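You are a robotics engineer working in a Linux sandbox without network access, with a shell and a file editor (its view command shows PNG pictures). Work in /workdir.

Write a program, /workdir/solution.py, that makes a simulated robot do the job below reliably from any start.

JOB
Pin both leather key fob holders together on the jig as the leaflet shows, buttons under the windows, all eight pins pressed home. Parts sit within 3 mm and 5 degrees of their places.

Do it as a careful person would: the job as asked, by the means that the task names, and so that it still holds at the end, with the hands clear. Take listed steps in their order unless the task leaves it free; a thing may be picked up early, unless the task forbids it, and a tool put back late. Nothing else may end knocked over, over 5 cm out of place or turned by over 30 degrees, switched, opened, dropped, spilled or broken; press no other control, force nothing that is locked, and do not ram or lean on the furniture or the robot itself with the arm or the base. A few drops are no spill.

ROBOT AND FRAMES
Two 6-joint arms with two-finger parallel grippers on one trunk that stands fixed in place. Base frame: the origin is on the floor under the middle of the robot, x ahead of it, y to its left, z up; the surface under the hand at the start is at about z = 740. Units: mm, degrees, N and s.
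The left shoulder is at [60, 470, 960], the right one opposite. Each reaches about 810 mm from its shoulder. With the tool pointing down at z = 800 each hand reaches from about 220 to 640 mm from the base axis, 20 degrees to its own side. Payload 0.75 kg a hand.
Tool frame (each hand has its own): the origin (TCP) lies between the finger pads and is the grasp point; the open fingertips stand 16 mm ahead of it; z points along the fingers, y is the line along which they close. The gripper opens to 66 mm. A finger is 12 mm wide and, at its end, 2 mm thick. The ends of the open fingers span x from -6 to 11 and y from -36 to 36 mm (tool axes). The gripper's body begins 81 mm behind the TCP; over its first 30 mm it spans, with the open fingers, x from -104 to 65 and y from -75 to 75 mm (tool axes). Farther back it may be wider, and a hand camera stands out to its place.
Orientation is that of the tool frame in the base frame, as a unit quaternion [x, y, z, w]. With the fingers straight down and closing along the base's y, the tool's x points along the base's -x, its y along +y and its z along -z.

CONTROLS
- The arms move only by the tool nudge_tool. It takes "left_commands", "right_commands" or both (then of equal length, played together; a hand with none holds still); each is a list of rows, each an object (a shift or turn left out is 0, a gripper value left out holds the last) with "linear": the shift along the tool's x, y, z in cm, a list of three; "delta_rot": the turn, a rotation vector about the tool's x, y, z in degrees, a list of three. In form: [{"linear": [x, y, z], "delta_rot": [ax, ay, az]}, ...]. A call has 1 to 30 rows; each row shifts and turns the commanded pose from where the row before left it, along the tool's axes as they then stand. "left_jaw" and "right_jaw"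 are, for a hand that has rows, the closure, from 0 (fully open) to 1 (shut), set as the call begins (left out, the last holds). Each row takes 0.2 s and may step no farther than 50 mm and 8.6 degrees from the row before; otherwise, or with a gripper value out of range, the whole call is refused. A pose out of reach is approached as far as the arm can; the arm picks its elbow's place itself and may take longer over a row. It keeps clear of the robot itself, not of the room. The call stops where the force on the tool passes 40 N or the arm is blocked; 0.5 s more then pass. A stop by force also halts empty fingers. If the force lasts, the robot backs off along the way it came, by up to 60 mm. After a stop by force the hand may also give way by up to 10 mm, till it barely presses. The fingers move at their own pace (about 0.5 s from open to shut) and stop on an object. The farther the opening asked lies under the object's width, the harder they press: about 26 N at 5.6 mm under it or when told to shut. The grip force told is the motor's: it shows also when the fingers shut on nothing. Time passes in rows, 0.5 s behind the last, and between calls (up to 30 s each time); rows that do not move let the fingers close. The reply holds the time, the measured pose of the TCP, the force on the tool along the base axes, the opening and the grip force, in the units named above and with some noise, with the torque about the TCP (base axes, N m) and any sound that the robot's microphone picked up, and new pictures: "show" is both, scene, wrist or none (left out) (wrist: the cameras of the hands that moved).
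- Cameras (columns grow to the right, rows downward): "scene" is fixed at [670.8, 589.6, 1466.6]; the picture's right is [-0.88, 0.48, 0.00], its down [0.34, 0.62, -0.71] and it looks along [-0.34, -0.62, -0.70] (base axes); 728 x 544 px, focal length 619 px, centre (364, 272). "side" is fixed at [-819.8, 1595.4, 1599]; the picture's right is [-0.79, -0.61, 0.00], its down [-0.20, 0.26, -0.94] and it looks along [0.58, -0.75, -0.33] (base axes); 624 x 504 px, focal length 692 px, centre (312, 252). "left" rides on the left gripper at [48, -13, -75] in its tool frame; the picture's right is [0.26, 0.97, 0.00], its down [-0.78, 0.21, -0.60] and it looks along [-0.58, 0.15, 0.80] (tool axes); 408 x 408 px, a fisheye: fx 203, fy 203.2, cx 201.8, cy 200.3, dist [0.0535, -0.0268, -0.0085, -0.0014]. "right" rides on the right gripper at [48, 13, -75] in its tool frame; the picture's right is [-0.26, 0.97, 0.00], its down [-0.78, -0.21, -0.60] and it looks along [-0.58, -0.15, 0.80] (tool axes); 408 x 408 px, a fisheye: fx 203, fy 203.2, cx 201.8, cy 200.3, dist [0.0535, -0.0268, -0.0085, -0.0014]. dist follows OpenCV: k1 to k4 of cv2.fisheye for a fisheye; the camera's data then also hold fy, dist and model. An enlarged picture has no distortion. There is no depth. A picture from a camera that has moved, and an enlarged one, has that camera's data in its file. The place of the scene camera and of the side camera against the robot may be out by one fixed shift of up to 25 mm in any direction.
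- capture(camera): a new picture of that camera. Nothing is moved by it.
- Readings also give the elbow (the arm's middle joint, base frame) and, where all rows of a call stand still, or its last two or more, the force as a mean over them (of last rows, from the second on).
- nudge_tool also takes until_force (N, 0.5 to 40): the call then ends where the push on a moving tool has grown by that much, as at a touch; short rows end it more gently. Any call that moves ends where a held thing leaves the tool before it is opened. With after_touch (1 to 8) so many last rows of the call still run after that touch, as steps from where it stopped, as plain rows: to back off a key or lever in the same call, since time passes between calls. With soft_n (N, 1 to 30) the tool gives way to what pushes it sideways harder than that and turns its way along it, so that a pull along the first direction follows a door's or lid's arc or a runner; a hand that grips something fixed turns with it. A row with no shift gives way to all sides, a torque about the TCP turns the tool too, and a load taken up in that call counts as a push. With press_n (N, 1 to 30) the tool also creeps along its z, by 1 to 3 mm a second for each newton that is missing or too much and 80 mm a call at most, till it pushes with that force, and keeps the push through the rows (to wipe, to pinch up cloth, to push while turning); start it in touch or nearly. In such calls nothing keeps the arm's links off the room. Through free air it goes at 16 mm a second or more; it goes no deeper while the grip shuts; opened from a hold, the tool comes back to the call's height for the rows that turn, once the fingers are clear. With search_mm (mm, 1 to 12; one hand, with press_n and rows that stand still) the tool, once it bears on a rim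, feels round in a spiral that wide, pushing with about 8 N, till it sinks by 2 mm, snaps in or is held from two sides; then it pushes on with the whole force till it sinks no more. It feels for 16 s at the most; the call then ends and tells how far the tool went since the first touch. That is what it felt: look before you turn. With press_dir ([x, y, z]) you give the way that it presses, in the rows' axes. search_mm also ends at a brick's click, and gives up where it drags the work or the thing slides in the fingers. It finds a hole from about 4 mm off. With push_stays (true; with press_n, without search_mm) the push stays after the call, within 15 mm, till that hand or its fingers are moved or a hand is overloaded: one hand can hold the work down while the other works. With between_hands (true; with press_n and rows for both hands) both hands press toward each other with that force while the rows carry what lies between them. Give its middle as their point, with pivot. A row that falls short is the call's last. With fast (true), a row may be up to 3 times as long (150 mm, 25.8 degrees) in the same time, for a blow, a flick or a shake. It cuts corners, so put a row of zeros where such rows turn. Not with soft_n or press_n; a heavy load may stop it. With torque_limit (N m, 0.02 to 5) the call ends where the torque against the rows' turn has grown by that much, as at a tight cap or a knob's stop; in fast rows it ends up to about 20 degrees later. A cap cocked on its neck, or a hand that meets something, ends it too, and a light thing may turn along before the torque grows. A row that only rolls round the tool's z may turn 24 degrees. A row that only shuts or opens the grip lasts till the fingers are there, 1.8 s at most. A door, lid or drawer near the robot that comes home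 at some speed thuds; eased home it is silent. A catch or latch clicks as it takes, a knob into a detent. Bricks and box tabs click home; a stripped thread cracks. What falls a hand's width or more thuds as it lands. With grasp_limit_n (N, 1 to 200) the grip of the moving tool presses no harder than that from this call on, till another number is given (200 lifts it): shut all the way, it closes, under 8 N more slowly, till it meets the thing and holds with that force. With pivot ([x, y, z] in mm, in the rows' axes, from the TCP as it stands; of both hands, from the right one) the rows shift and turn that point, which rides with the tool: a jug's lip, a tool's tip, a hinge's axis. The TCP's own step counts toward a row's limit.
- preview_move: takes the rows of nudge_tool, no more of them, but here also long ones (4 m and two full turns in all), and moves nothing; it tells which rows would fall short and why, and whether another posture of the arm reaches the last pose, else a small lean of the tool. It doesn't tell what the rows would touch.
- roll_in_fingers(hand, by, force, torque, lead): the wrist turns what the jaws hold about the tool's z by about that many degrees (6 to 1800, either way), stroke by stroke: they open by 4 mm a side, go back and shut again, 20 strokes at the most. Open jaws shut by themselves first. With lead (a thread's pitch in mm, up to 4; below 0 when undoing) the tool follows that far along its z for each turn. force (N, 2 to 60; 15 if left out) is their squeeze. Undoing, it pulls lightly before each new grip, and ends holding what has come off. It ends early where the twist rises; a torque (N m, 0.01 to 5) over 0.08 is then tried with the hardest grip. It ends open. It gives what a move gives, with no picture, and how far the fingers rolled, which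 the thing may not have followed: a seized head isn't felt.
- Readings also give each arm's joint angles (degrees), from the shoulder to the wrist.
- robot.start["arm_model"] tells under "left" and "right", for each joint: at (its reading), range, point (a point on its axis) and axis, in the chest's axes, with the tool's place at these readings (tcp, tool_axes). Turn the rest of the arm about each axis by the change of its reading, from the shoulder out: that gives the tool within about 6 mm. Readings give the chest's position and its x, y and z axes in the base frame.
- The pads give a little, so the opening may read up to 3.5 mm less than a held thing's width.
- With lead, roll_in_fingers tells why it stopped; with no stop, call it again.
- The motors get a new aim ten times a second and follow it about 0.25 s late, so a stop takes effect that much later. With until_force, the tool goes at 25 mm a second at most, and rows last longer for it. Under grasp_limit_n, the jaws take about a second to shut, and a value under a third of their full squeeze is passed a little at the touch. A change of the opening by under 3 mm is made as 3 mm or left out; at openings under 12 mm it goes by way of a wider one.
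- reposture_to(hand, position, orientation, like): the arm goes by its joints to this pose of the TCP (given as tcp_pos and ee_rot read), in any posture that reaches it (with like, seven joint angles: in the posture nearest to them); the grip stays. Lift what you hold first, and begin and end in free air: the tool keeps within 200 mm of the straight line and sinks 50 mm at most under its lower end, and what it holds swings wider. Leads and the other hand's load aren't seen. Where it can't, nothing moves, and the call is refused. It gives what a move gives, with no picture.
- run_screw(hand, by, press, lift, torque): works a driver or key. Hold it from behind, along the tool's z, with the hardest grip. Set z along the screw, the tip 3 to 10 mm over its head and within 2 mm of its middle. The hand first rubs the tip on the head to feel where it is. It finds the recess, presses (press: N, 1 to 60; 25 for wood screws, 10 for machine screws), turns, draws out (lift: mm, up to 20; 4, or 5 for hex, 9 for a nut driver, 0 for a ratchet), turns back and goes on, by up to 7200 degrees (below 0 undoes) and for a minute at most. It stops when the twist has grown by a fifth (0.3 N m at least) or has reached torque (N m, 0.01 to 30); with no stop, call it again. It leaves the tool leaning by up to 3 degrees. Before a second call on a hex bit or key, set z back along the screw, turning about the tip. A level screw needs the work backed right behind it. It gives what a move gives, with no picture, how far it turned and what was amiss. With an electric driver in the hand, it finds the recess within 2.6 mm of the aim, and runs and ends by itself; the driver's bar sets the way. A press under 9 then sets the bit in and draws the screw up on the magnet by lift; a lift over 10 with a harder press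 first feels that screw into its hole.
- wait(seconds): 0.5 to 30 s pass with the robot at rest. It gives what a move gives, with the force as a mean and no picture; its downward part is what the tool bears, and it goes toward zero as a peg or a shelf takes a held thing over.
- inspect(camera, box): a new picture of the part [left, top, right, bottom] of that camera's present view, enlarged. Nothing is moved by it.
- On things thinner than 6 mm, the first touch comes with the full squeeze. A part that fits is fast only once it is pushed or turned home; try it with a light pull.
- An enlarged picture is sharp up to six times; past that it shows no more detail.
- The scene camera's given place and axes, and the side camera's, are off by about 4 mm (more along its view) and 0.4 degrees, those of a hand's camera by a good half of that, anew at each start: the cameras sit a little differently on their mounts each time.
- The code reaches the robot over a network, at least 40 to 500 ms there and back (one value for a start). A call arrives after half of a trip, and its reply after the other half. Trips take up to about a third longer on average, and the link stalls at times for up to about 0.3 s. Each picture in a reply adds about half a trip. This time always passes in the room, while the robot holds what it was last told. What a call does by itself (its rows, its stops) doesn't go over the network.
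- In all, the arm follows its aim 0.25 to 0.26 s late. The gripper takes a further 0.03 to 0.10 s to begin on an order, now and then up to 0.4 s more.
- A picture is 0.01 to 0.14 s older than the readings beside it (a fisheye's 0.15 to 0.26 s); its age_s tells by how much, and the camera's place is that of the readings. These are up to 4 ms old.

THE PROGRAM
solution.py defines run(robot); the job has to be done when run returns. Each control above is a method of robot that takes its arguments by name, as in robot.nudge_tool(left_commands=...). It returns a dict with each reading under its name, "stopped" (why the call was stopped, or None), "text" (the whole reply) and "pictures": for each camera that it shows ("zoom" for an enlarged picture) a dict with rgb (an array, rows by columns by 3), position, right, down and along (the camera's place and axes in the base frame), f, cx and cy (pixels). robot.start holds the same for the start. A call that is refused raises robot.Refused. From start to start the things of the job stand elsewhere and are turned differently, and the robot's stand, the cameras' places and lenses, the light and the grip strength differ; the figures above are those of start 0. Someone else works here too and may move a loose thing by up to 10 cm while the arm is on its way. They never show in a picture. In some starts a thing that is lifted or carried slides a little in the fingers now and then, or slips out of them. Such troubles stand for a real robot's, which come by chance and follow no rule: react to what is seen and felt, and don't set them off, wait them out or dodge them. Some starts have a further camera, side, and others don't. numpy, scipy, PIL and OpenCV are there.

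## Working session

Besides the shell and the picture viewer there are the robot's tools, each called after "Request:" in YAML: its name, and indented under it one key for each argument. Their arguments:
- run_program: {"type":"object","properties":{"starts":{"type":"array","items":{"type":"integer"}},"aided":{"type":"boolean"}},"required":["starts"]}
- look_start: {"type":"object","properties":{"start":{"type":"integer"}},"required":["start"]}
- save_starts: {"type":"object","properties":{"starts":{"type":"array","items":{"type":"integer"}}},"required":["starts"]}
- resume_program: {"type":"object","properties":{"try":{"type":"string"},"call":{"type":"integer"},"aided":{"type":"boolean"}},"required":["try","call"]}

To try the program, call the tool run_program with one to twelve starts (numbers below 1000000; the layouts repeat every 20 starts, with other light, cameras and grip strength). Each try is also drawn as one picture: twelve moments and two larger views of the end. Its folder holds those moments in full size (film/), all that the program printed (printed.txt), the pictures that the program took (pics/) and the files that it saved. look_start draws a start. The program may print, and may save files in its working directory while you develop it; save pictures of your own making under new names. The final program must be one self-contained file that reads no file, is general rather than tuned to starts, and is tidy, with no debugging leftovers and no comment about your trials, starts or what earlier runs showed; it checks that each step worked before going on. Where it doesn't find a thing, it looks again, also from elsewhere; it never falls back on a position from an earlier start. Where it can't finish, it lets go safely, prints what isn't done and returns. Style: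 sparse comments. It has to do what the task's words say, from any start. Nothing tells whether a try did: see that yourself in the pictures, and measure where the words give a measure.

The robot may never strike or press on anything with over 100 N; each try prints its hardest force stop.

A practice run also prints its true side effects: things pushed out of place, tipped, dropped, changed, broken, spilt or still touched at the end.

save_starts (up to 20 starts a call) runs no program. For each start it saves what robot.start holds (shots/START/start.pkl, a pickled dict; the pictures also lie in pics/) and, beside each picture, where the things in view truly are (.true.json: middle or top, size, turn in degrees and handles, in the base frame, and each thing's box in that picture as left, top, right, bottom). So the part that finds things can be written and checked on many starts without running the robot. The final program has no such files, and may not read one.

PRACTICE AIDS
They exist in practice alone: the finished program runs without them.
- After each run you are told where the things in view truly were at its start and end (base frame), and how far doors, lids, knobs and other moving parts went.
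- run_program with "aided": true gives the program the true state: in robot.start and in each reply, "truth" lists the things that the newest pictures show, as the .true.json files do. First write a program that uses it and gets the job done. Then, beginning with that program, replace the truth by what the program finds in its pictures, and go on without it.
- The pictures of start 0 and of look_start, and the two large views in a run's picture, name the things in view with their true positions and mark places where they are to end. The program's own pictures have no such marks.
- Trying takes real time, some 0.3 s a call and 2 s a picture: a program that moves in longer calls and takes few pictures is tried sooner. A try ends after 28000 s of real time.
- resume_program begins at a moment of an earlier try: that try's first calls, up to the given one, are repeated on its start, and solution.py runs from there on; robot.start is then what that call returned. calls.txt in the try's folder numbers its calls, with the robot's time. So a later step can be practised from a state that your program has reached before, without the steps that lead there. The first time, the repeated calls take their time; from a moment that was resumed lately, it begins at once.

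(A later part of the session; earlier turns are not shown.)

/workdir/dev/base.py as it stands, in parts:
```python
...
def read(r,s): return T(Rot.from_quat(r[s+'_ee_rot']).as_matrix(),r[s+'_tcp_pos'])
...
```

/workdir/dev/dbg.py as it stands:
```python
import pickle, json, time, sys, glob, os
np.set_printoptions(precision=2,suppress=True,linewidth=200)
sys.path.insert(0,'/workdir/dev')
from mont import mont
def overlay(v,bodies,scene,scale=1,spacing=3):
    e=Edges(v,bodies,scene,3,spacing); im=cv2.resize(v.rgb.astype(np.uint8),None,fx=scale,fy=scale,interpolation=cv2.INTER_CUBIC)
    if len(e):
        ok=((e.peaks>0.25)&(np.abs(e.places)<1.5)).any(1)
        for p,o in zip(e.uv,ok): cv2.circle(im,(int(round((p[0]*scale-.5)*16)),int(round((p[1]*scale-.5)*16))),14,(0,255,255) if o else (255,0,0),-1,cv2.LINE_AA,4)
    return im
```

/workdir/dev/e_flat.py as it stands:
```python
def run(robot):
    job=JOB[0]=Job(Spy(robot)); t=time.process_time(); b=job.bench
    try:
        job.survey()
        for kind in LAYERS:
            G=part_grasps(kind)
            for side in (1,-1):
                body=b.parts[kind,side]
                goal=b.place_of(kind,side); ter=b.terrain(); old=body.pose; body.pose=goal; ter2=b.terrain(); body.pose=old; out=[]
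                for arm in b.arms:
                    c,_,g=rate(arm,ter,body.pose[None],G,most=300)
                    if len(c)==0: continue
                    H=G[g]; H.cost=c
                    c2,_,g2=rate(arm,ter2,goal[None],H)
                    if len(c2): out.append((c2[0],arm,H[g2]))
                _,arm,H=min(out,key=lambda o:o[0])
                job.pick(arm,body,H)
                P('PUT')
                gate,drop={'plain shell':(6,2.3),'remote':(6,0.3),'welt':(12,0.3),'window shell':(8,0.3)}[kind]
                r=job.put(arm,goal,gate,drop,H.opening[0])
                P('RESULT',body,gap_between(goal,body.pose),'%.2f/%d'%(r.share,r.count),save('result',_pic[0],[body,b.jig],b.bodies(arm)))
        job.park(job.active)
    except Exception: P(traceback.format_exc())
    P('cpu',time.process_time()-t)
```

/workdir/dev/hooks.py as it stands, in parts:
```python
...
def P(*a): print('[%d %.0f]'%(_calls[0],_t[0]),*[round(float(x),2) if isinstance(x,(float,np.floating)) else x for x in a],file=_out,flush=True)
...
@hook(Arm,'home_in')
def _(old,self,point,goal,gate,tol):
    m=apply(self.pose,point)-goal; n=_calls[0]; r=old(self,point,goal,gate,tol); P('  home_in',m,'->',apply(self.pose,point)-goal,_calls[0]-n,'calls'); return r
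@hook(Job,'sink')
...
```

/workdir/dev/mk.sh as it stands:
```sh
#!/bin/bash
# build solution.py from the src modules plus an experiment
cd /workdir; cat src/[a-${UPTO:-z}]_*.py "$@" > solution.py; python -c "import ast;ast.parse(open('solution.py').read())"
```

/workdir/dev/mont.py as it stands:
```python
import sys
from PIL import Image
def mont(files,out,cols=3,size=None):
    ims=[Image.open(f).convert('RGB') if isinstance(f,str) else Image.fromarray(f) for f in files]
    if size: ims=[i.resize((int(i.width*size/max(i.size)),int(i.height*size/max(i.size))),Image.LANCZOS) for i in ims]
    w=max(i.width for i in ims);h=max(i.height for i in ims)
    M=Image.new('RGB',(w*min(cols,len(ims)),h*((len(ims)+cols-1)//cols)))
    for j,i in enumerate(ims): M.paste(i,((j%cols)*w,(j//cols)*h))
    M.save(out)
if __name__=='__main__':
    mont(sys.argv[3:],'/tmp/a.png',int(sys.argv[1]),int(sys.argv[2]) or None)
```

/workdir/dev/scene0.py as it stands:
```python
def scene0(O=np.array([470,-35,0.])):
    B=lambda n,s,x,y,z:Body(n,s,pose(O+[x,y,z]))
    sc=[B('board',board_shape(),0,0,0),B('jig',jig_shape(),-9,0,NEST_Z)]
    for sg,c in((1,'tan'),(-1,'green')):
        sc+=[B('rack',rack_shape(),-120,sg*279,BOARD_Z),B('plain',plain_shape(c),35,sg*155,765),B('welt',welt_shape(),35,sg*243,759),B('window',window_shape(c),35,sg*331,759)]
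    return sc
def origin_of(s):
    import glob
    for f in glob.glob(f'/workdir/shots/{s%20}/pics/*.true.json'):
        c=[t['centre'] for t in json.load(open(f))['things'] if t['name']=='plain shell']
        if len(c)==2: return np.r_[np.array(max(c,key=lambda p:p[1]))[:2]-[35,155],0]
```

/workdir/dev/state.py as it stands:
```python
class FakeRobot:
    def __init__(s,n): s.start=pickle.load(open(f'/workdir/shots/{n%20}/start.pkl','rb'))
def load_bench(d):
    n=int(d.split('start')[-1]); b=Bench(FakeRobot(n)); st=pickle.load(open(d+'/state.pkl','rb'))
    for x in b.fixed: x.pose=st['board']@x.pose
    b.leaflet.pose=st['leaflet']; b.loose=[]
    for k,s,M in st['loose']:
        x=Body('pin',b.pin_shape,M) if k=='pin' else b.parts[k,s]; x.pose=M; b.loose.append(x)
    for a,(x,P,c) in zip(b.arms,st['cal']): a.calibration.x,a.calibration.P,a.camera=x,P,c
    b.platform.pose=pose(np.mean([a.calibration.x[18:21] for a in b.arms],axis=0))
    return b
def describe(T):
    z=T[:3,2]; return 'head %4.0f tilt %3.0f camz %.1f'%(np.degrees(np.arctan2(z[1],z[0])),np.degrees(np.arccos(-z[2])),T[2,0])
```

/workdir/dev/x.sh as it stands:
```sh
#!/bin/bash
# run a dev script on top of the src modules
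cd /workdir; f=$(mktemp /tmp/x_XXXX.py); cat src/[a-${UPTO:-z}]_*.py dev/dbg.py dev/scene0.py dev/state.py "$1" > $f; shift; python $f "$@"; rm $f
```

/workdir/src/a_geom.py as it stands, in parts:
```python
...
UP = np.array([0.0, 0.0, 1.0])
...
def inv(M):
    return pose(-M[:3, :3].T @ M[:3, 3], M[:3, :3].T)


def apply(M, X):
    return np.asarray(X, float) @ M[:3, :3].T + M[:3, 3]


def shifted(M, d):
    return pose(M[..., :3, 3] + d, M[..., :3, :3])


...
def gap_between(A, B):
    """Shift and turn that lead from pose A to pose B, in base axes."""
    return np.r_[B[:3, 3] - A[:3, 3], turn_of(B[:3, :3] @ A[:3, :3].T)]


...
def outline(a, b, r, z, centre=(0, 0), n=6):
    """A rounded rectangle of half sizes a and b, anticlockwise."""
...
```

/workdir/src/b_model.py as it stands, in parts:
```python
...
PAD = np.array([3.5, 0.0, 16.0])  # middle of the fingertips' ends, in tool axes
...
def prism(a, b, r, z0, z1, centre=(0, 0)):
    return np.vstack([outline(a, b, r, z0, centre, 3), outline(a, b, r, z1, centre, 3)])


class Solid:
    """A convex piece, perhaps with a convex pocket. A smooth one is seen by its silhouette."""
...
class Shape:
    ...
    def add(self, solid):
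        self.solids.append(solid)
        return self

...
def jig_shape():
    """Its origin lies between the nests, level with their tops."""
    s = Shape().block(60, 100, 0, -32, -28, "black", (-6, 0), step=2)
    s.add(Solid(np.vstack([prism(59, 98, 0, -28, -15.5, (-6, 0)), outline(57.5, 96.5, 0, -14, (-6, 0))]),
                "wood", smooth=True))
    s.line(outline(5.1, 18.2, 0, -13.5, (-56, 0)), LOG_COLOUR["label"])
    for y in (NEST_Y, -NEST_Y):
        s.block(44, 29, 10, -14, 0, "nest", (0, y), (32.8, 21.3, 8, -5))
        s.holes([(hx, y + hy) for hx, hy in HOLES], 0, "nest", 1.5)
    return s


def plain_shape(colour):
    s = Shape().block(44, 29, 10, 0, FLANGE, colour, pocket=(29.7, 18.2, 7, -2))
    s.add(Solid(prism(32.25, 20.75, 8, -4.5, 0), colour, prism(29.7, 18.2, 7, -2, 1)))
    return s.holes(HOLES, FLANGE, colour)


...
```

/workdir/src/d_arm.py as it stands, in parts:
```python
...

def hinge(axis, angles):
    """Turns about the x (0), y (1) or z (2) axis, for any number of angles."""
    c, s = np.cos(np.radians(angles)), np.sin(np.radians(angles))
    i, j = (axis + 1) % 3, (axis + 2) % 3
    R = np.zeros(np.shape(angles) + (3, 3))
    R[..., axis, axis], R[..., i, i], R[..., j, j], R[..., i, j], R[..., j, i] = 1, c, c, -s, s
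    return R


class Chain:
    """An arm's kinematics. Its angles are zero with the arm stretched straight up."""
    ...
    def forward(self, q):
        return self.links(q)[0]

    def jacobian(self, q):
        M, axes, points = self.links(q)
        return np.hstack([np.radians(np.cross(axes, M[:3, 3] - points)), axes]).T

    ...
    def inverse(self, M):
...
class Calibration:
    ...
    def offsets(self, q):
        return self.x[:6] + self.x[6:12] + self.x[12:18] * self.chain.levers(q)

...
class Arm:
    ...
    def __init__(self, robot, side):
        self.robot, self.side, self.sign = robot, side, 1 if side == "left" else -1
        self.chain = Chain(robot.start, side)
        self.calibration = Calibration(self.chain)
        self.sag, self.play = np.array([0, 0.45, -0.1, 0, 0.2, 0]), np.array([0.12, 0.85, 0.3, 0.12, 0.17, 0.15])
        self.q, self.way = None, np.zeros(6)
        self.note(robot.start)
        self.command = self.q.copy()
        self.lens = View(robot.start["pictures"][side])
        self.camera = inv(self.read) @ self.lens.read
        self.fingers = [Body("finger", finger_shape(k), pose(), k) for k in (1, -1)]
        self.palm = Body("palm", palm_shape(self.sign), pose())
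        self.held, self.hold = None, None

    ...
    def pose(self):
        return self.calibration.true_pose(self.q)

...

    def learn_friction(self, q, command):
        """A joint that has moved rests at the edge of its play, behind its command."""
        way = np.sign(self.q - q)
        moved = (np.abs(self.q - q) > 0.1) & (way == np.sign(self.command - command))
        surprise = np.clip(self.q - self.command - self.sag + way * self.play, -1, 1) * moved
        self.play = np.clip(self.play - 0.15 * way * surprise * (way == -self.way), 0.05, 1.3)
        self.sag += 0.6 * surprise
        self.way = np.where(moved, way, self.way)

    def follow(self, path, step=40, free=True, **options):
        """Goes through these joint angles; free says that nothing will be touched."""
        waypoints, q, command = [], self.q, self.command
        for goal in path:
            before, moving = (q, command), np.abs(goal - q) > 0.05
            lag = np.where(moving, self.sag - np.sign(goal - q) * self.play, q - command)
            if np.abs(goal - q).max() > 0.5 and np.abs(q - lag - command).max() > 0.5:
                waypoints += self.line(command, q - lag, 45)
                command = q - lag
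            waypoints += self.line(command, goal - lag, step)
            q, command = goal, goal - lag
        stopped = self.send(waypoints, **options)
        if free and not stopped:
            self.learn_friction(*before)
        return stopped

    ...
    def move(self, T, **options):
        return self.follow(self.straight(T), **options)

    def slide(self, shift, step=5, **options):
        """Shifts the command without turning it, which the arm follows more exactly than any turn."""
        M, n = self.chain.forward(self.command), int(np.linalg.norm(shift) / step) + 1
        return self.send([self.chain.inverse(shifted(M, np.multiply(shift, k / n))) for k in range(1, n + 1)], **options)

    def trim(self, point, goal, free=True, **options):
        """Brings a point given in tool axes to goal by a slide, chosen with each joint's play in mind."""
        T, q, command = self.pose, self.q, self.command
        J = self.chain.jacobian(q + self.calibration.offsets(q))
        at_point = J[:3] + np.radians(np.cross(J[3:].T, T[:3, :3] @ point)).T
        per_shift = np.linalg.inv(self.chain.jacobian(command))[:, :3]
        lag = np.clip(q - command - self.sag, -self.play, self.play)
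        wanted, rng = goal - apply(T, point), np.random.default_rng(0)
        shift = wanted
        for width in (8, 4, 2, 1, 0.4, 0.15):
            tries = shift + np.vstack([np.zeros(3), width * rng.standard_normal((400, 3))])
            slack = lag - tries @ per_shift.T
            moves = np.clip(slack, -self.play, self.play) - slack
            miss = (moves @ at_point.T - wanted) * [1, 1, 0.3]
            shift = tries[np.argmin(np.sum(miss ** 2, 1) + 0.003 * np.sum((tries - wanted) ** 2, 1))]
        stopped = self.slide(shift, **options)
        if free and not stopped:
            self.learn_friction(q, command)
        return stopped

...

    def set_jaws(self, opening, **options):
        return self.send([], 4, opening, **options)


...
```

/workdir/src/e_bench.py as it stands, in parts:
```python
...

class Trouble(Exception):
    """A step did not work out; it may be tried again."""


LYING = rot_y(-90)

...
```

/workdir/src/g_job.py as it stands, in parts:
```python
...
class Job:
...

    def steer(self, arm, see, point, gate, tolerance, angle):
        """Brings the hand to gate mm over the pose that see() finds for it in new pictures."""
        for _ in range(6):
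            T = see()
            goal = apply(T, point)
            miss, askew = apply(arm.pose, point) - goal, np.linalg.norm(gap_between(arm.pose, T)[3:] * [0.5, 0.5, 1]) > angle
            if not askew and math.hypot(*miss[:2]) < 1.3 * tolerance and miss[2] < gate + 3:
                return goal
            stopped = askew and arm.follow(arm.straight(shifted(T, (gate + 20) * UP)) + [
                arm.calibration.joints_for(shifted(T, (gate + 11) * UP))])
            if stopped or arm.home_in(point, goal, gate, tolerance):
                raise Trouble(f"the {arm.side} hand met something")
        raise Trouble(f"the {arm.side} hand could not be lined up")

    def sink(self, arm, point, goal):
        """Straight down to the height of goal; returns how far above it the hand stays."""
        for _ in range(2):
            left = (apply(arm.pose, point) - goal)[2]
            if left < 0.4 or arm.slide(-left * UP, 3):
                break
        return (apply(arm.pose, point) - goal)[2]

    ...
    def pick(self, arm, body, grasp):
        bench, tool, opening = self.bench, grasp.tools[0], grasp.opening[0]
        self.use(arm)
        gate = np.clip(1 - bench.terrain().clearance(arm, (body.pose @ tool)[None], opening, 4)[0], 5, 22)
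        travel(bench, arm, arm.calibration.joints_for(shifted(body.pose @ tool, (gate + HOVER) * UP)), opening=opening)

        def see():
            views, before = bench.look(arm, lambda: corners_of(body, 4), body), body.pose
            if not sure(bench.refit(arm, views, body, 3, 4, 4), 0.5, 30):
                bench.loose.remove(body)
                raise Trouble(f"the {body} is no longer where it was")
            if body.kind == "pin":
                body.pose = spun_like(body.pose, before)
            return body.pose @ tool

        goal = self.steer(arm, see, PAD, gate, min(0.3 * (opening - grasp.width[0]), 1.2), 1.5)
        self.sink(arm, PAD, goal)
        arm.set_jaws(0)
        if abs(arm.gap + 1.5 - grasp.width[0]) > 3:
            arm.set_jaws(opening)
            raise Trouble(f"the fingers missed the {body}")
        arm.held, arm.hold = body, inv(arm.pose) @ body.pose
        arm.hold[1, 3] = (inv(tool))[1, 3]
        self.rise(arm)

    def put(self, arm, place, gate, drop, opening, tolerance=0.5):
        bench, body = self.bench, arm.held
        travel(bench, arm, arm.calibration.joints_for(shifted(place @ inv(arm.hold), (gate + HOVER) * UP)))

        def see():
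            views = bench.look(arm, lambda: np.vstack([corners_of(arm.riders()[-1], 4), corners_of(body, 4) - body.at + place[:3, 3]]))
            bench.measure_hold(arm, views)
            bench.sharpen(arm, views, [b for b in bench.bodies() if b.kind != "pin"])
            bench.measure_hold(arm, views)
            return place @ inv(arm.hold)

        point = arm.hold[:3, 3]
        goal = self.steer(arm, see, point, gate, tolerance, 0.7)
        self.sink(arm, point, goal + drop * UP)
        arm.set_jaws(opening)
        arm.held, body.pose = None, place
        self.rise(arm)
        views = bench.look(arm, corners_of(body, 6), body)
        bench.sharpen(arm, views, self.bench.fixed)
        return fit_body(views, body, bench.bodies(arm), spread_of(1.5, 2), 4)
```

View /tmp/a.png

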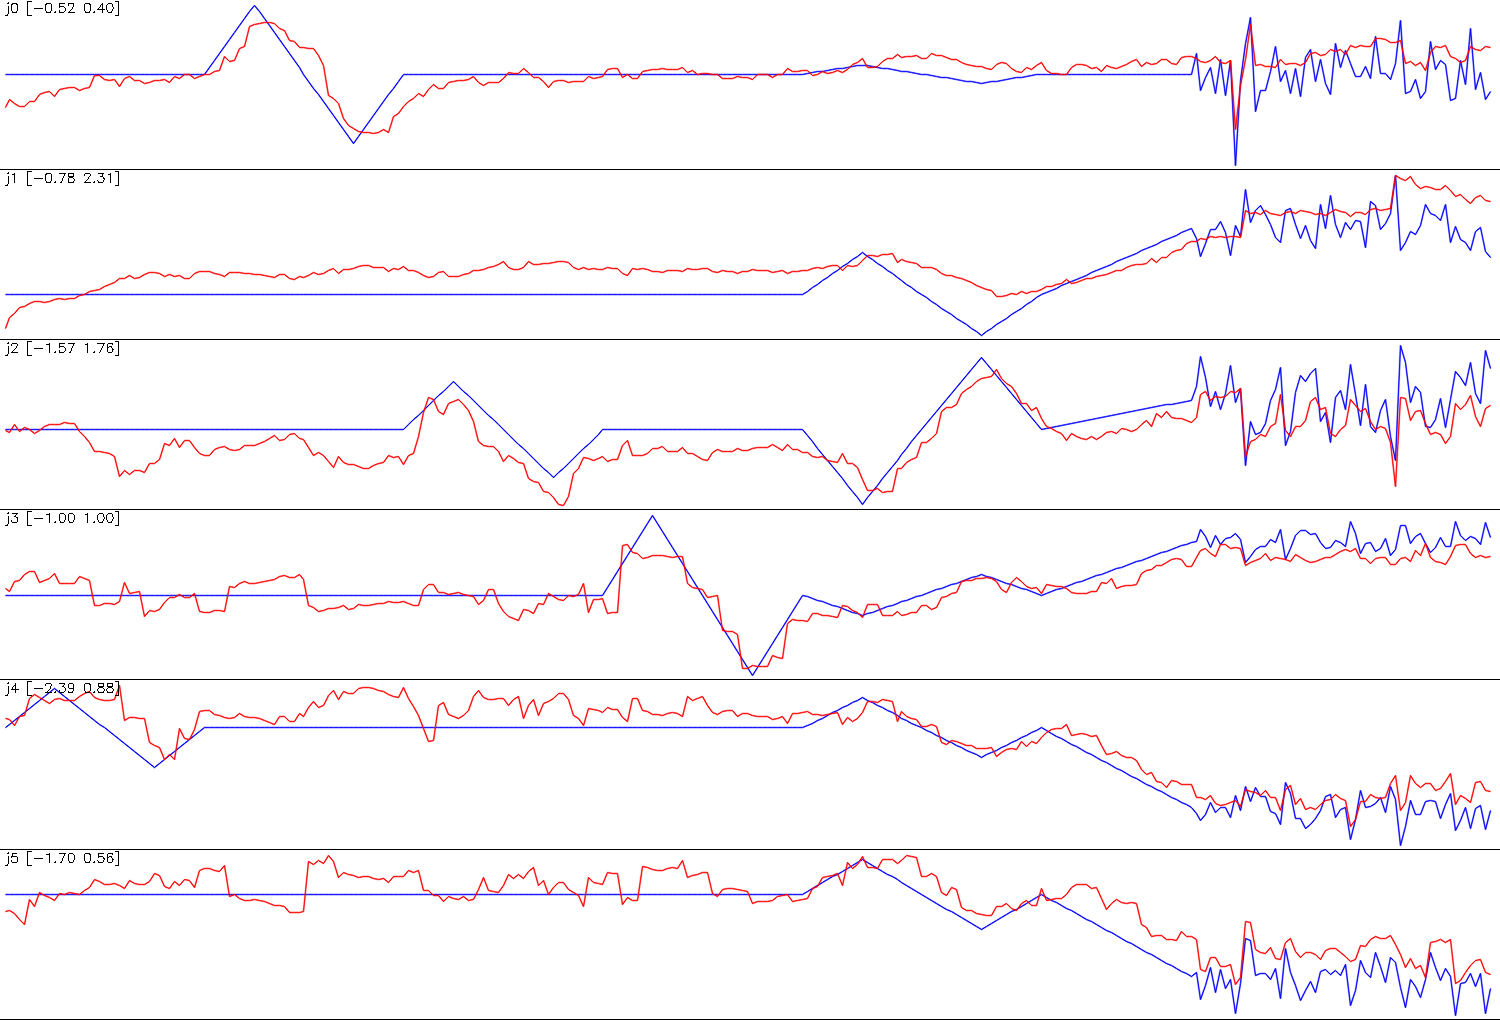

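```bash
cd /workdir && cat > /tmp/t.py <<'E'
from scipy.optimize import least_squares
log=pickle.load(open('runs/017_start0/log.pkl','rb'))
tag=np.array([l[0] for l in log]);C=np.array([l[1] for l in log]);Q1=np.array([l[2] for l in log]);Q=np.array([l[3] for l in log])
ch=Chain(FakeRobot(0).start,'left'); J=ch.jacobian(Q[-1]); print(J[:3])
print('first lags',(Q1-C)[:8,1],(Q-C)[:8,1])
i=np.flatnonzero(np.isin(tag,['rad','down','rand']))
def model(p,i,quant=False):
    sag,play,s=p[:6],p[6:12],p[12:18]
    u=C[i]+sag-Q[i-1]; inner=np.clip(u,-play,play)
    return (u-inner)+s*inner
r=least_squares(lambda p:(model(p,i)-(Q[i]-Q[i-1])).ravel(),np.r_[0,.5,-.3,0,.2,0,.2,.9,.4,.2,.2,.2,[.1]*6],loss='soft_l1',f_scale=.1)
print(r.x.reshape(3,6))
for t in ('rad','down','rand'):
    k=np.flatnonzero(tag==t); e=model(r.x,k)-(Q[k]-Q[k-1]); print(t,e.std(0),(e@J[:3].T).std(0),'moves',((Q[k]-Q[k-1])@J[:3].T).std(0),'settle',((Q[k]-Q1[k])@J[:3].T).std(0))
k=np.flatnonzero(tag=='rand'); e=model(r.x,k)-(Q[k]-Q[k-1]); print(np.corrcoef(e.T))
print((e@J[:3].T).T.round(1))
E
UPTO=d dev/x.sh /tmp/t.py
```

```text
[[  7.76  -1.32  -2.83   2.34  -1.01   0.  ]
 [  7.02   1.95   4.17   0.92   3.3   -0.  ]
 [ -0.   -10.37  -5.76   1.34  -0.51   0.  ]]
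first lags [-0.66 -0.52 -0.35 -0.25 -0.29 -0.19 -0.16 -0.12] [-0.65 -0.45 -0.36 -0.26 -0.24 -0.18 -0.13 -0.15]
[[ 0.08  0.54 -0.24 -0.17  0.14  0.27]
 [ 0.17  0.87  0.81  0.24  0.44  0.27]
 [ 0.06  0.05  0.26  0.12  0.17  0.1 ]]
rad [0.02 0.05 0.11 0.06 0.1  0.08] [0.16 0.25 0.42] moves [0.24 0.32 0.42] settle [0.15 0.16 0.16]
down [0.02 0.04 0.08 0.05 0.08 0.08] [0.15 0.16 0.17] moves [0.16 0.18 0.28] settle [0.12 0.1  0.18]
rand [0.03 0.06 0.17 0.06 0.14 0.08] [0.35 0.48 0.63] moves [1.06 1.2  1.69] settle [0.17 0.21 0.36]
[[ 1.   -0.17  0.18 -0.31 -0.26  0.35]
 [-0.17  1.   -0.72 -0.08  0.52 -0.09]
 [ 0.18 -0.72  1.    0.22 -0.71 -0.09]
 [-0.31 -0.08  0.22  1.   -0.19 -0.69]
 [-0.26  0.52 -0.71 -0.19  1.    0.15]
 [ 0.35 -0.09 -0.09 -0.69  0.15  1.  ]]
[[-0.3  0.2  0.   0.  -0.1  0.2  0.1  0.1  0.5 -0.2 -0.2  0.  -0.1  0.1 -0.1  0.3  0.   0.3  0.2 -0.1 -0.4 -0.2 -0.3  0.4 -0.2  0.   0.1 -0.8 -0.3 -0.4  0.2 -0.3 -0.1  0.2 -0.1  0.  -0.6 -0.1 -0.3
  -0.1 -1.6 -0.1  0.3 -0.4 -0.  -0.1 -0.2 -0.3 -0.2 -0.2 -0.2 -0.3  0.2 -0.1 -0.1  0.4 -0.3 -0.5 -1.2 -0.3]
 [ 0.8 -0.5 -0.1 -0.1 -0.  -0.2 -0.1 -0.2 -0.2 -0.3  0.6 -0.9 -0.2 -0.2 -0.1  0.2  0.5 -0.8  0.  -0.   0.7  0.4  0.7 -1.3  0.2  0.2 -0.6  0.6  0.3  0.4  0.2  0.2 -0.1 -0.2  0.2 -0.1 -0.   0.1  0.3
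   0.2  1.9  0.6  0.6 -0.4 -0.3 -0.1  0.3  0.5  0.   0.4  0.  -0.5 -0.7  0.2 -0.   0.2  0.1  0.6  0.4  0.3]
 [-0.6  0.6 -0.2  0.2 -0.1  0.3 -0.2  0.1  0.3  0.1 -2.   0.4  0.2  0.   0.1 -0.2 -0.6  1.3  0.  -0.2 -0.6 -0.4 -0.8  1.1 -0.6 -0.4  0.1 -1.3 -0.7 -0.8 -0.2 -0.2  0.1  0.2 -0.5  0.1 -0.4 -0.3 -0.6
  -0.9 -1.3 -0.9 -0.9 -0.8 -1.1 -0.6 -0.6 -0.8 -0.2 -0.8 -0.2 -0.9 -0.2 -0.5 -0.5 -0.5 -0.6 -0.9 -2.6 -0.6]]
```

```bash
cd /workdir && cat > /tmp/t.py <<'E'
log=pickle.load(open('runs/017_start0/log.pkl','rb'))
tag=np.array([l[0] for l in log]);C=np.array([l[1] for l in log]);Q=np.array([l[3] for l in log])
ch=Chain(FakeRobot(0).start,'left')
i=np.arange(1,161); M=ch.forward(C); 
play=np.array([.17,.87,.45,.22,.25,.25]); s=np.array([.06,.05,.2,.12,.17,.1])
def score(R,p=None):
    T=pose(M[i,:3,3] if p is None else p,R); c=ch.inverse(T)
    u=c-Q[i-1]; u=u-np.mean(c-Q[i],0); inner=np.clip(u,-play,play)
    e=(u-inner)+s*inner-(Q[i]-Q[i-1]); return np.sqrt(np.mean(e[:,3:]**2))
R0=Rotation.from_matrix(M[i,:3,:3]); print('none',score(R0.as_matrix()))
def mat(R,k):
    u,_,vt=np.linalg.svd(np.round(R.as_matrix()/k)*k); return u@vt
H={'quat.01':lambda R:Rotation.from_quat(np.round(R.as_quat(),2)).as_matrix(),
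   'rotvec.01':lambda R:Rotation.from_rotvec(np.round(R.as_rotvec(),2)).as_matrix(),
   'rotvec1':lambda R:Rotation.from_rotvec(np.radians(np.round(np.degrees(R.as_rotvec())))).as_matrix(),
   'mat.01':lambda R:mat(R,.01)}
for seq in ('xyz','XYZ','ZYZ'):
    H[seq+'.01']=lambda R,seq=seq:Rotation.from_euler(seq,np.round(R.as_euler(seq),2)).as_matrix()
    H[seq+'1']=lambda R,seq=seq:Rotation.from_euler(seq,np.round(R.as_euler(seq,degrees=True)),degrees=True).as_matrix()
rng=np.random.default_rng(0)
for n,f in H.items():
    best=(9,None)
    for k in range(1500):
        e=rng.uniform(-.6,.6,3) if k<1000 else best[1]+rng.normal(0,.06,3)
        v=score(f(Rotation.from_rotvec(np.radians(e))*R0))
        if v<best[0]: best=(v,e)
    print(n,round(best[0],3),best[1])
print(FakeRobot(0).start['left_ee_rot'])
E
UPTO=d dev/x.sh /tmp/t.py
```

```text
none 0.13098413040585397
quat.01 0.241 [ 0.55 -0.06  0.31]
rotvec.01 0.146 [-0.45 -0.32  0.27]
rotvec1 0.187 [-0.37  0.2  -0.14]
mat.01 0.141 [0.12 0.53 0.33]
xyz.01 0.15 [ 0.36 -0.47  0.22]
xyz1 0.259 [-0.35  0.12 -0.08]
XYZ.01 0.147 [0.39 0.11 0.08]
XYZ1 0.254 [-0.34 -0.09 -0.39]
ZYZ.01 0.146 [-0.21  0.57  0.21]
ZYZ1 0.239 [ 0.16  0.05 -0.19]
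[0.002, 1.0, 0.006, -0.006]
```

```bash
cd /workdir && python - <<'E'
p='src/d_arm.py'; s=open(p).read()
s=s.replace("np.array([0, 0.45, -0.1, 0, 0.2, 0]), np.array([0.12, 0.85, 0.3, 0.12, 0.17, 0.15])","np.array([0, 0.5, -0.15, 0, 0.2, 0]), np.array([0.17, 0.88, 0.45, 0.2, 0.25, 0.22])")
s=s.replace("self.q, self.way = None, np.zeros(6)","self.q = None")
a=s.index("    def learn_friction"); b=s.index("    def follow(")
s=s[:a]+'''    def response(self, q, command):
        """How far each joint moves from q under a command: hardly at all within its play."""
        pull = command + self.sag - q
        return pull - 0.9 * np.clip(pull, -self.play, self.play)

    def learn_friction(self, q):
        """Corrects the sag and play of the joints that have moved from q, or should have."""
        expected, moved = self.response(q, self.command), self.q - q
        way = np.sign(expected + moved)
        surprise = np.clip(moved - expected, -0.7, 0.7) * (np.maximum(way * expected, way * moved) > 0.25 * self.play)
        self.sag += 0.45 * surprise
        self.play = np.clip(self.play - 0.15 * way * surprise, 0.08, 1.3)

'''+s[b:]
s=s.replace("before, moving = (q, command), np.abs(goal - q) > 0.05","before, moving = q, np.abs(goal - q) > 0.05")
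s=s.replace("lag = np.where(moving, self.sag - np.sign(goal - q) * self.play, q - command)","lag = np.where(moving, self.sag - 0.9 * np.sign(goal - q) * self.play, q - command)")
s=s.replace("self.learn_friction(*before)","self.learn_friction(before)")
a=s.index("    def trim("); b=s.index("    def set_jaws(")
s=s[:a]+'''    def trim(self, point, goal, free=True):
        """Brings a point given in tool axes to goal by a slide, chosen with each joint's play in mind."""
        T, q = self.pose, self.q
        J = self.chain.jacobian(q + self.calibration.offsets(q))
        at_point = J[:3] + np.radians(np.cross(J[3:].T, T[:3, :3] @ point)).T
        per_shift = np.linalg.inv(self.chain.jacobian(self.command))[:, :3]
        wanted, rng = goal - apply(T, point), np.random.default_rng(0)
        shift = wanted
        for width in (8, 4, 2, 1, 0.4, 0.15):
            tries = shift + np.vstack([np.zeros(3), width * rng.standard_normal((400, 3))])
            miss = (self.response(q, self.command + tries @ per_shift.T) @ at_point.T - wanted) * [1, 1, 0.4]
            shift = tries[np.argmin(np.sum(miss ** 2, 1) + 0.002 * np.sum((tries - wanted) ** 2, 1))]
        stopped = self.slide(shift, 2.5, still=1)
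        if free and not stopped:
            self.learn_friction(q)
        return stopped

    def home_in(self, point, goal, tolerance, slack=1.5, free=True):
        """Trims till the point is at goal, or up to slack mm over it. Returns whether it got there."""
        for _ in range(14):
            miss = apply(self.pose, point) - goal
            if np.abs(miss[:2]).max() < tolerance and -1.5 < miss[2] < slack:
                return True
            aim = goal + np.clip(0.4 * miss[2] - 0.5, 0, 20) * UP + 0.2 * miss * [1, 1, 0] * (np.abs(miss) < 1.5)
            if self.trim(point, aim, free):
                raise Trouble(f"the {self.side} hand met something")
        return False

'''+s[b:]
s=s.replace('''def hinge(''','''class Trouble(Exception):
    """A step did not work out; it may be tried again."""


def hinge(''',1)
open(p,'w').write(s)
p='src/e_bench.py'; s=open(p).read()
s=s.replace('''class Trouble(Exception):
    """A step did not work out; it may be tried again."""


''','')
open(p,'w').write(s)
p='src/g_job.py'; s=open(p).read()
a=s.index("    def steer("); b=s.index("    def sink(")
s=s[:a]+'''    def steer(self, arm, see, point, gate, tolerance, angle):
        """Brings the hand to gate mm over the pose that see() finds for it in new pictures."""
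        for n in range(7):
            T = see()
            goal = apply(T, point)
            for _ in range(3):
                if np.linalg.norm(gap_between(arm.pose, T)[3:] * [0.4, 0.4, 1]) < angle * (1 + 0.1 * n):
                    break
                if arm.move(shifted(T, (gate + 10) * UP), still=1):
                    raise Trouble(f"the {arm.side} hand met something")
            miss = apply(arm.pose, point) - goal
            if n and math.hypot(*miss[:2]) < 1 + tolerance and miss[2] < gate + 3:
                return goal
            arm.home_in(point, goal + gate * UP, max(tolerance, 0.7))
        raise Trouble(f"the {arm.side} hand could not be lined up")

'''+s[b:]
s=s.replace('''        self.sink(arm, PAD, goal)
''','''        arm.home_in(PAD, goal, min(0.3 * (opening - grasp.width[0]), 1.2), 0.6)
''')
s=s.replace('''        self.sink(arm, point, goal + drop * UP)
''','''        for _ in range(3):
            if arm.home_in(point, goal + gate * UP, 0.35, 0.8):
                arm.slide((goal + drop * UP - apply(arm.pose, point))[2] * UP, 1)
                if arm.home_in(point, goal + drop * UP, tolerance, 0.8, False):
                    break
''')
s=s.replace("gate, tolerance, 0.7)","gate + 1, tolerance, 0.5)")
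open(p,'w').write(s)
p='dev/hooks.py'; s=open(p).read()
s=s.replace('''def _(old,self,point,goal,gate,tol):
    m=apply(self.pose,point)-goal; n=_calls[0]; r=old(self,point,goal,gate,tol); P('  home_in',m,'->',apply(self.pose,point)-goal,_calls[0]-n,'calls'); return r''','''def _(old,self,point,goal,*a):
    m=apply(self.pose,point)-goal; n=_calls[0]; f=self.force; r=old(self,point,goal,*a); P('  home_in',a,m,'->',apply(self.pose,point)-goal,_calls[0]-n,'calls',r,'dF',self.force-f); return r''')
open(p,'w').write(s)
E
sed -i "s/'plain shell':(6,2.3)/'plain shell':(5.8,2.3)/" dev/e_flat.py; dev/mk.sh dev/hooks.py dev/e_flat.py
```

```text
(no output)
```

Request:
run_program:
  starts: [0]
  aided: true

```text
start 0: the program ran to its end; ended at 314 s after 251 calls; force stops 0; side effects: none; picture: runs/018_start0/film.png
truly, at the start (base frame, mm): plain shell middle [505.0, 120.0, 763.0], turned 0.0 degrees; car remote middle [557.0, -73.0, 761.0], turned 94.0 degrees; ring welt middle [489.0, 208.0, 761.0], turned 0.0 degrees; window shell middle [505.0, 296.0, 765.0], turned 0.0 degrees; plain shell middle [505.0, -190.0, 763.0], turned 0.0 degrees; car remote middle [363.0, -210.0, 761.0], turned -68.0 degrees; ring welt middle [489.0, -278.0, 761.0], turned 0.0 degrees; window shell middle [505.0, -366.0, 765.0], turned 0.0 degrees; stitching pin middle [293.0, -10.0, 746.0], turned 180.0 degrees; stitching pin middle [301.0, 251.0, 751.0], turned -159.0 degrees; stitching pin middle [580.0, 147.0, 758.0], turned 2.0 degrees; stitching pin middle [297.0, 12.0, 746.0], turned -163.0 degrees; stitching pin middle [541.0, 2.0, 758.0], turned 38.0 degrees; stitching pin middle [369.0, -86.0, 758.0], turned -91.0 degrees; stitching pin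 middle [605.0, -350.0, 746.0], turned 79.0 degrees; stitching pin middle [287.0, -338.0, 746.0], turned 180.0 degrees
truly, at the end (base frame, mm): plain shell middle [462.0, 21.0, 785.0], turned 0.0 degrees; car remote middle [557.0, -73.0, 761.0], turned 94.0 degrees; ring welt middle [489.0, 208.0, 761.0], turned 0.0 degrees; window shell middle [505.0, 296.0, 765.0], turned 0.0 degrees; plain shell middle [463.0, -91.0, 786.0], turned 0.0 degrees; car remote middle [363.0, -210.0, 761.0], turned -68.0 degrees; ring welt middle [489.0, -278.0, 761.0], turned 0.0 degrees; window shell middle [505.0, -366.0, 765.0], turned 0.0 degrees; stitching pin middle [293.0, -10.0, 746.0], turned 180.0 degrees; stitching pin middle [300.0, 250.0, 751.0], turned -153.0 degrees; stitching pin middle [580.0, 147.0, 758.0], turned 2.0 degrees; stitching pin middle [297.0, 12.0, 746.0], turned -163.0 degrees; stitching pin middle [542.0, 2.0, 758.0], turned 38.0 degrees; stitching pin middle [369.0, -86.0, 758.0], turned -91.0 degrees; stitching pin middle [605.0, -350.0, 746.0], turned 79.0 degrees; pinning jig middle [455.0, -35.0, 768.0], turned -90.0 degrees
```

```bash
cd /workdir && sed -n '/PICK/,$p' runs/018_start0/dbg.txt | grep -vE 'reg |hold|sharp|refit|jaws' | sed 's/  */ /g' | cut -c1-150 | head -90
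```

```text
[50 72] PICK left tan plain shell at [ 35. 155. 765.] rot [0. 0. 0.] head 0 tilt 30 camz 0.5 width [58.] [66.] cost [1.2]
[59 95] home_in (1.2,) [ 0.35 -5.15 13.92] -> [-0.19 -0.93 -0.83] 2 calls True dF [-2.17 1.88 -0.67]
[65 100] home_in (1.2, 0.6) [-0.18 -0.78 5.71] -> [0.32 0.35 0.07] 3 calls True dF [ 2.26 -4.68 -0.74]
[67 103] PUT
[77 115] home_in (0.7,) [-0.41 0.58 8.63] -> [-0.17 -0.32 -0.02] 5 calls True dF [-1.6 3.9 0.3]
[83 120] home_in (0.35, 0.8) [ 0.19 -0.08 1.26] -> [ 0.15 -0.16 -0.04] 3 calls True dF [-1.59 2.16 -0.3 ]
[98 136] home_in (0.5, 0.8, False) [ 0.14 -0.16 3.46] -> [ 1.02 -1.21 2.78] 14 calls False dF [ 0.6 -2.3 6.8]
[99 138] home_in (0.35, 0.8) [ 1.02 -1.21 -0.72] -> [-0.33 -0.24 -1.16] 1 calls True dF [-2. 6.3 -6.6]
[114 153] home_in (0.5, 0.8, False) [-0.23 -0.34 2.43] -> [ 0.56 -1.43 2.68] 14 calls False dF [ 0.7 -2.3 5.8]
[120 160] home_in (0.35, 0.8) [ 0.56 -1.43 -0.82] -> [ 0.18 0.13 -0.22] 6 calls True dF [-1. 2. -6.9]
[135 176] home_in (0.5, 0.8, False) [ 0.83 -1.13 4.85] -> [ 0.97 -0.94 1.87] 14 calls False dF [ 4.8 -8.4 4.2]
[140 180] RESULT tan plain shell [ 0.07 -0.52 3.63 -2.67 -1.89 -0.02] 0.81/501 o037_result.jpg
[140 180] PICK right green plain shell at [ 35. -155. 765.] rot [0. 0. 0.] head 0 tilt 25 camz 0.4 width [58.] [66.] cost [1.]
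[150 204] home_in (1.2,) [ 0.22 2.66 11.82] -> [-0.37 0.65 -0.35] 3 calls True dF [ 3.11 3.14 -0.3 ]
[156 210] home_in (1.2, 0.6) [-0.5 0.16 5.12] -> [ 0.02 -0.74 -0.93] 3 calls True dF [-1.36 -1.48 -0.65]
[158 213] PUT
[169 226] home_in (0.7,) [ 2.65 0.67 15.24] -> [-0.4 -0.24 -0.31] 7 calls True dF [-0.5 1.09 -0.62]
[175 232] home_in (0.7,) [-1.22 -0.54 3.91] -> [-0.58 -0.56 -0.18] 2 calls True dF [2. 3.6 2.6]
[188 245] home_in (0.35, 0.8) [-0.87 -0.56 0.46] -> [ 0.18 -0.05 -0.12] 10 calls True dF [ 0.01 -0.61 -0.93]
[203 261] home_in (0.5, 0.8, False) [-0.45 -0.69 2.55] -> [0.42 0.53 2.27] 14 calls False dF [-3. -3.6 6. ]
[208 267] home_in (0.35, 0.8) [ 0.42 0.53 -1.23] -> [ 0.18 -0.26 0.62] 5 calls True dF [-2.1 -1.7 -7. ]
[223 284] home_in (0.5, 0.8, False) [1.03 0.61 4.34] -> [1.08 0.5 2.5 ] 14 calls False dF [3.2 2.5 3.5]
[231 293] home_in (0.35, 0.8) [ 1.08 0.5 -1. ] -> [-0.17 0.25 0.24] 8 calls True dF [-1.7 -0.8 -4.3]
[246 309] home_in (0.5, 0.8, False) [0.82 1.39 4.21] -> [0.52 0.48 2.34] 14 calls False dF [ 0.77 -0.14 5.12]
[251 313] RESULT green plain shell [ 0.47 0.41 3.71 -0.17 -4.17 0.31] 0.91/524 o052_result.jpg
[251 313] Traceback (most recent call last):
 File "solution.py", line 1533, in run
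 _,arm,H=min(out,key=lambda o:o[0])
 ~~~^^^^^^^^^^^^^^^^^^^^^^^
ValueError: min() iterable argument is empty

[251 313] cpu 12.34
```

```bash
cd /workdir && python - <<'E'
p='src/b_model.py'; s=open(p).read()
s=s.replace("s.add(Solid(prism(32.25, 20.75, 8, -4.5, 0), colour, prism(29.7, 18.2, 7, -2, 1)))","boss = np.vstack([prism(32.25, 20.75, 8, -4.5, 0), outline(30.75, 19.25, 7, -6, n=3)])\n    s.add(Solid(boss, colour, prism(29.7, 18.2, 7, -2, 1)))")
s=s.replace("(32.8, 21.3, 8, -5)","(32.8, 21.3, 8, -6.5)")
open(p,'w').write(s)
E
sed -i "s/'plain shell':(5.8,2.3)/'plain shell':(7.5,2.3)/" dev/e_flat.py; dev/mk.sh dev/hooks.py dev/e_flat.py; cd runs/018_start0; python ../../dev/mont.py 3 520 o037_result.jpg o052_result.jpg $(ls o0*_hold.jpg | tail -1); ls pics | tail -3
```

```text
285_right.png
286_zoom.json
286_zoom.png
```

View /tmp/a.png

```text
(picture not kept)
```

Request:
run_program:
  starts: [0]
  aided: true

```text
start 0: the program ran to its end; ended at 311 s after 240 calls; force stops 0; side effects: none; picture: runs/019_start0/film.png
truly, at the start (base frame, mm): plain shell middle [505.0, 120.0, 763.0], turned 0.0 degrees; car remote middle [557.0, -73.0, 761.0], turned 94.0 degrees; ring welt middle [489.0, 208.0, 761.0], turned 0.0 degrees; window shell middle [505.0, 296.0, 765.0], turned 0.0 degrees; plain shell middle [505.0, -190.0, 763.0], turned 0.0 degrees; car remote middle [363.0, -210.0, 761.0], turned -68.0 degrees; ring welt middle [489.0, -278.0, 761.0], turned 0.0 degrees; window shell middle [505.0, -366.0, 765.0], turned 0.0 degrees; stitching pin middle [293.0, -10.0, 746.0], turned 180.0 degrees; stitching pin middle [301.0, 251.0, 751.0], turned -159.0 degrees; stitching pin middle [580.0, 147.0, 758.0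], turned 2.0 degrees; stitching pin middle [297.0, 12.0, 746.0], turned -163.0 degrees; stitching pin middle [541.0, 2.0, 758.0], turned 38.0 degrees; stitching pin middle [369.0, -86.0, 758.0], turned -91.0 degrees; stitching pin middle [605.0, -350.0, 746.0], turned 79.0 degrees; stitching pin middle [287.0, -338.0, 746.0], turned 180.0 degrees
truly, at the end (base frame, mm): plain shell middle [462.0, 21.0, 783.0], turned 0.0 degrees; car remote middle [557.0, -73.0, 761.0], turned 94.0 degrees; ring welt middle [489.0, 208.0, 761.0], turned 0.0 degrees; window shell middle [505.0, 296.0, 765.0], turned 0.0 degrees; plain shell middle [462.0, -90.0, 783.0], turned 0.0 degrees; car remote middle [363.0, -210.0, 761.0], turned -68.0 degrees; ring welt middle [489.0, -278.0, 761.0], turned 0.0 degrees; window shell middle [505.0, -366.0, 765.0], turned 0.0 degrees; stitching pin middle [293.0, -10.0, 746.0], turned 180.0 degrees; stitching pin middle [300.0, 250.0, 751.0], turned -153.0 degrees; stitching pin middle [580.0, 147.0, 758.0], turned 2.0 degrees; stitching pin middle [297.0, 12.0, 746.0], turned -163.0 degrees; stitching pin middle [542.0, 2.0, 758.0], turned 38.0 degrees; stitching pin middle [369.0, -86.0, 758.0], turned -91.0 degrees; stitching pin middle [605.0, -350.0, 746.0], turned 79.0 degrees; pinning jig middle [455.0, -35.0, 768.0], turned -90.0 degrees
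```

```bash
cd /workdir && sed -n '/PICK/,$p' runs/019_start0/dbg.txt | grep -vE 'reg |hold|sharp|refit|jaws' | sed 's/  */ /g' | cut -c1-150 | head -90
```

```text
[48 71] PICK left tan plain shell at [ 35. 155. 765.] rot [0. 0. 0.] head 0 tilt 30 camz 0.5 width [58.] [66.] cost [1.2]
[57 94] home_in (1.2,) [-0.01 -2.7 12.05] -> [-0.45 0.08 0.3 ] 2 calls True dF [-0.91 0.07 -0.33]
[62 98] home_in (1.2, 0.6) [-0.52 0.17 6.67] -> [ 1.07 -0.96 0.08] 2 calls True dF [ 0.93 -1.63 1.33]
[64 101] PUT
[70 108] home_in (0.7,) [-1.25 0.31 13.25] -> [-0.17 0.07 -0.01] 2 calls True dF [ 2.4 -3.76 0.25]
[73 110] home_in (0.35, 0.8) [-0.14 0.33 0.42] -> [-0.14 0.33 0.42] 0 calls True dF [0. 0. 0.]
[88 127] home_in (0.5, 0.8, False) [-0.13 0.38 1.81] -> [0.67 0.08 1.02] 14 calls False dF [-7. 8.2 3.5]
[89 129] home_in (0.35, 0.8) [ 0.67 0.08 -4.18] -> [-0.16 -0.1 -0.49] 1 calls True dF [ 4.9 -4.5 -5.4]
[104 145] home_in (0.5, 0.8, False) [-0.04 -0.43 5.14] -> [ 0.49 -0.66 0.99] 14 calls False dF [ 2.6 -5.1 3.3]
[117 160] home_in (0.35, 0.8) [ 0.49 -0.66 -4.21] -> [-0.34 0.23 -0.49] 13 calls True dF [-1.9 5.3 -3.8]
[132 177] home_in (0.5, 0.8, False) [ 0.62 -0.83 6.38] -> [ 0.33 -0.69 1.19] 14 calls False dF [ 3.7 -6.1 5. ]
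[137 181] RESULT tan plain shell [ 0.9 -0.65 1.83 0.91 0.02 -0.11] 0.85/490 o035_result.jpg
[137 181] PICK right green plain shell at [ 35. -155. 765.] rot [0. 0. 0.] head 0 tilt 25 camz 0.4 width [58.] [66.] cost [1.]
[147 205] home_in (1.2,) [ 0.49 4.51 12.43] -> [-0.19 0.74 0.58] 3 calls True dF [-1.19 -0.77 0.1 ]
[152 209] home_in (1.2, 0.6) [-0.13 0.53 6.75] -> [ 0.25 -0.31 0.29] 2 calls True dF [2.53 1.57 0.1 ]
[154 212] PUT
[163 223] home_in (0.7,) [ 1.55 -0.41 13.59] -> [-0.44 0.12 -0.48] 5 calls True dF [-0.03 -0.09 -0.57]
[170 230] home_in (0.7,) [-2.32 -1.08 2.52] -> [-0.28 0.15 0.62] 3 calls True dF [-2.3 -3.2 2.1]
[178 238] home_in (0.35, 0.8) [-0.03 0.3 1.7 ] -> [0.18 0.2 0.79] 5 calls True dF [ 0.18 0.75 -0.05]
[193 256] home_in (0.5, 0.8, False) [1.36 1.2 5.21] -> [1.52 1.92 3.24] 14 calls False dF [3.5 4. 4.8]
[198 262] home_in (0.35, 0.8) [ 1.52 1.92 -1.96] -> [-0.27 -0.32 -0.5 ] 5 calls True dF [-2.5 -3.5 -7. ]
[213 280] home_in (0.5, 0.8, False) [0.58 0.41 5.22] -> [1.25 0.32 1.68] 14 calls False dF [1.9 2.4 4.3]
[220 289] home_in (0.35, 0.8) [ 1.25 0.32 -3.52] -> [ 0.22 -0.27 -0.22] 7 calls True dF [-1.2 -0.7 -7.3]
[235 306] home_in (0.5, 0.8, False) [0.37 0.53 5.79] -> [0.33 0.66 1.05] 14 calls False dF [0.61 1. 2.92]
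[240 310] RESULT green plain shell [ 0.93 0.59 1.5 -0.2 -0.12 -0.01] 0.93/531 o050_result.jpg
[240 310] Traceback (most recent call last):
 File "solution.py", line 1534, in run
 _,arm,H=min(out,key=lambda o:o[0])
 ~~~^^^^^^^^^^^^^^^^^^^^^^^
ValueError: min() iterable argument is empty

[240 310] cpu 12.16
```

```bash
cd /workdir && cat > solution.py <<'E'
def run(robot):
    print(list(robot.start.keys()))
    robot.inspect(camera='scene',box=[240,275,345,355])
    robot.inspect(camera='scene',box=[270,305,310,345])
E
```

```text
(no output)
```

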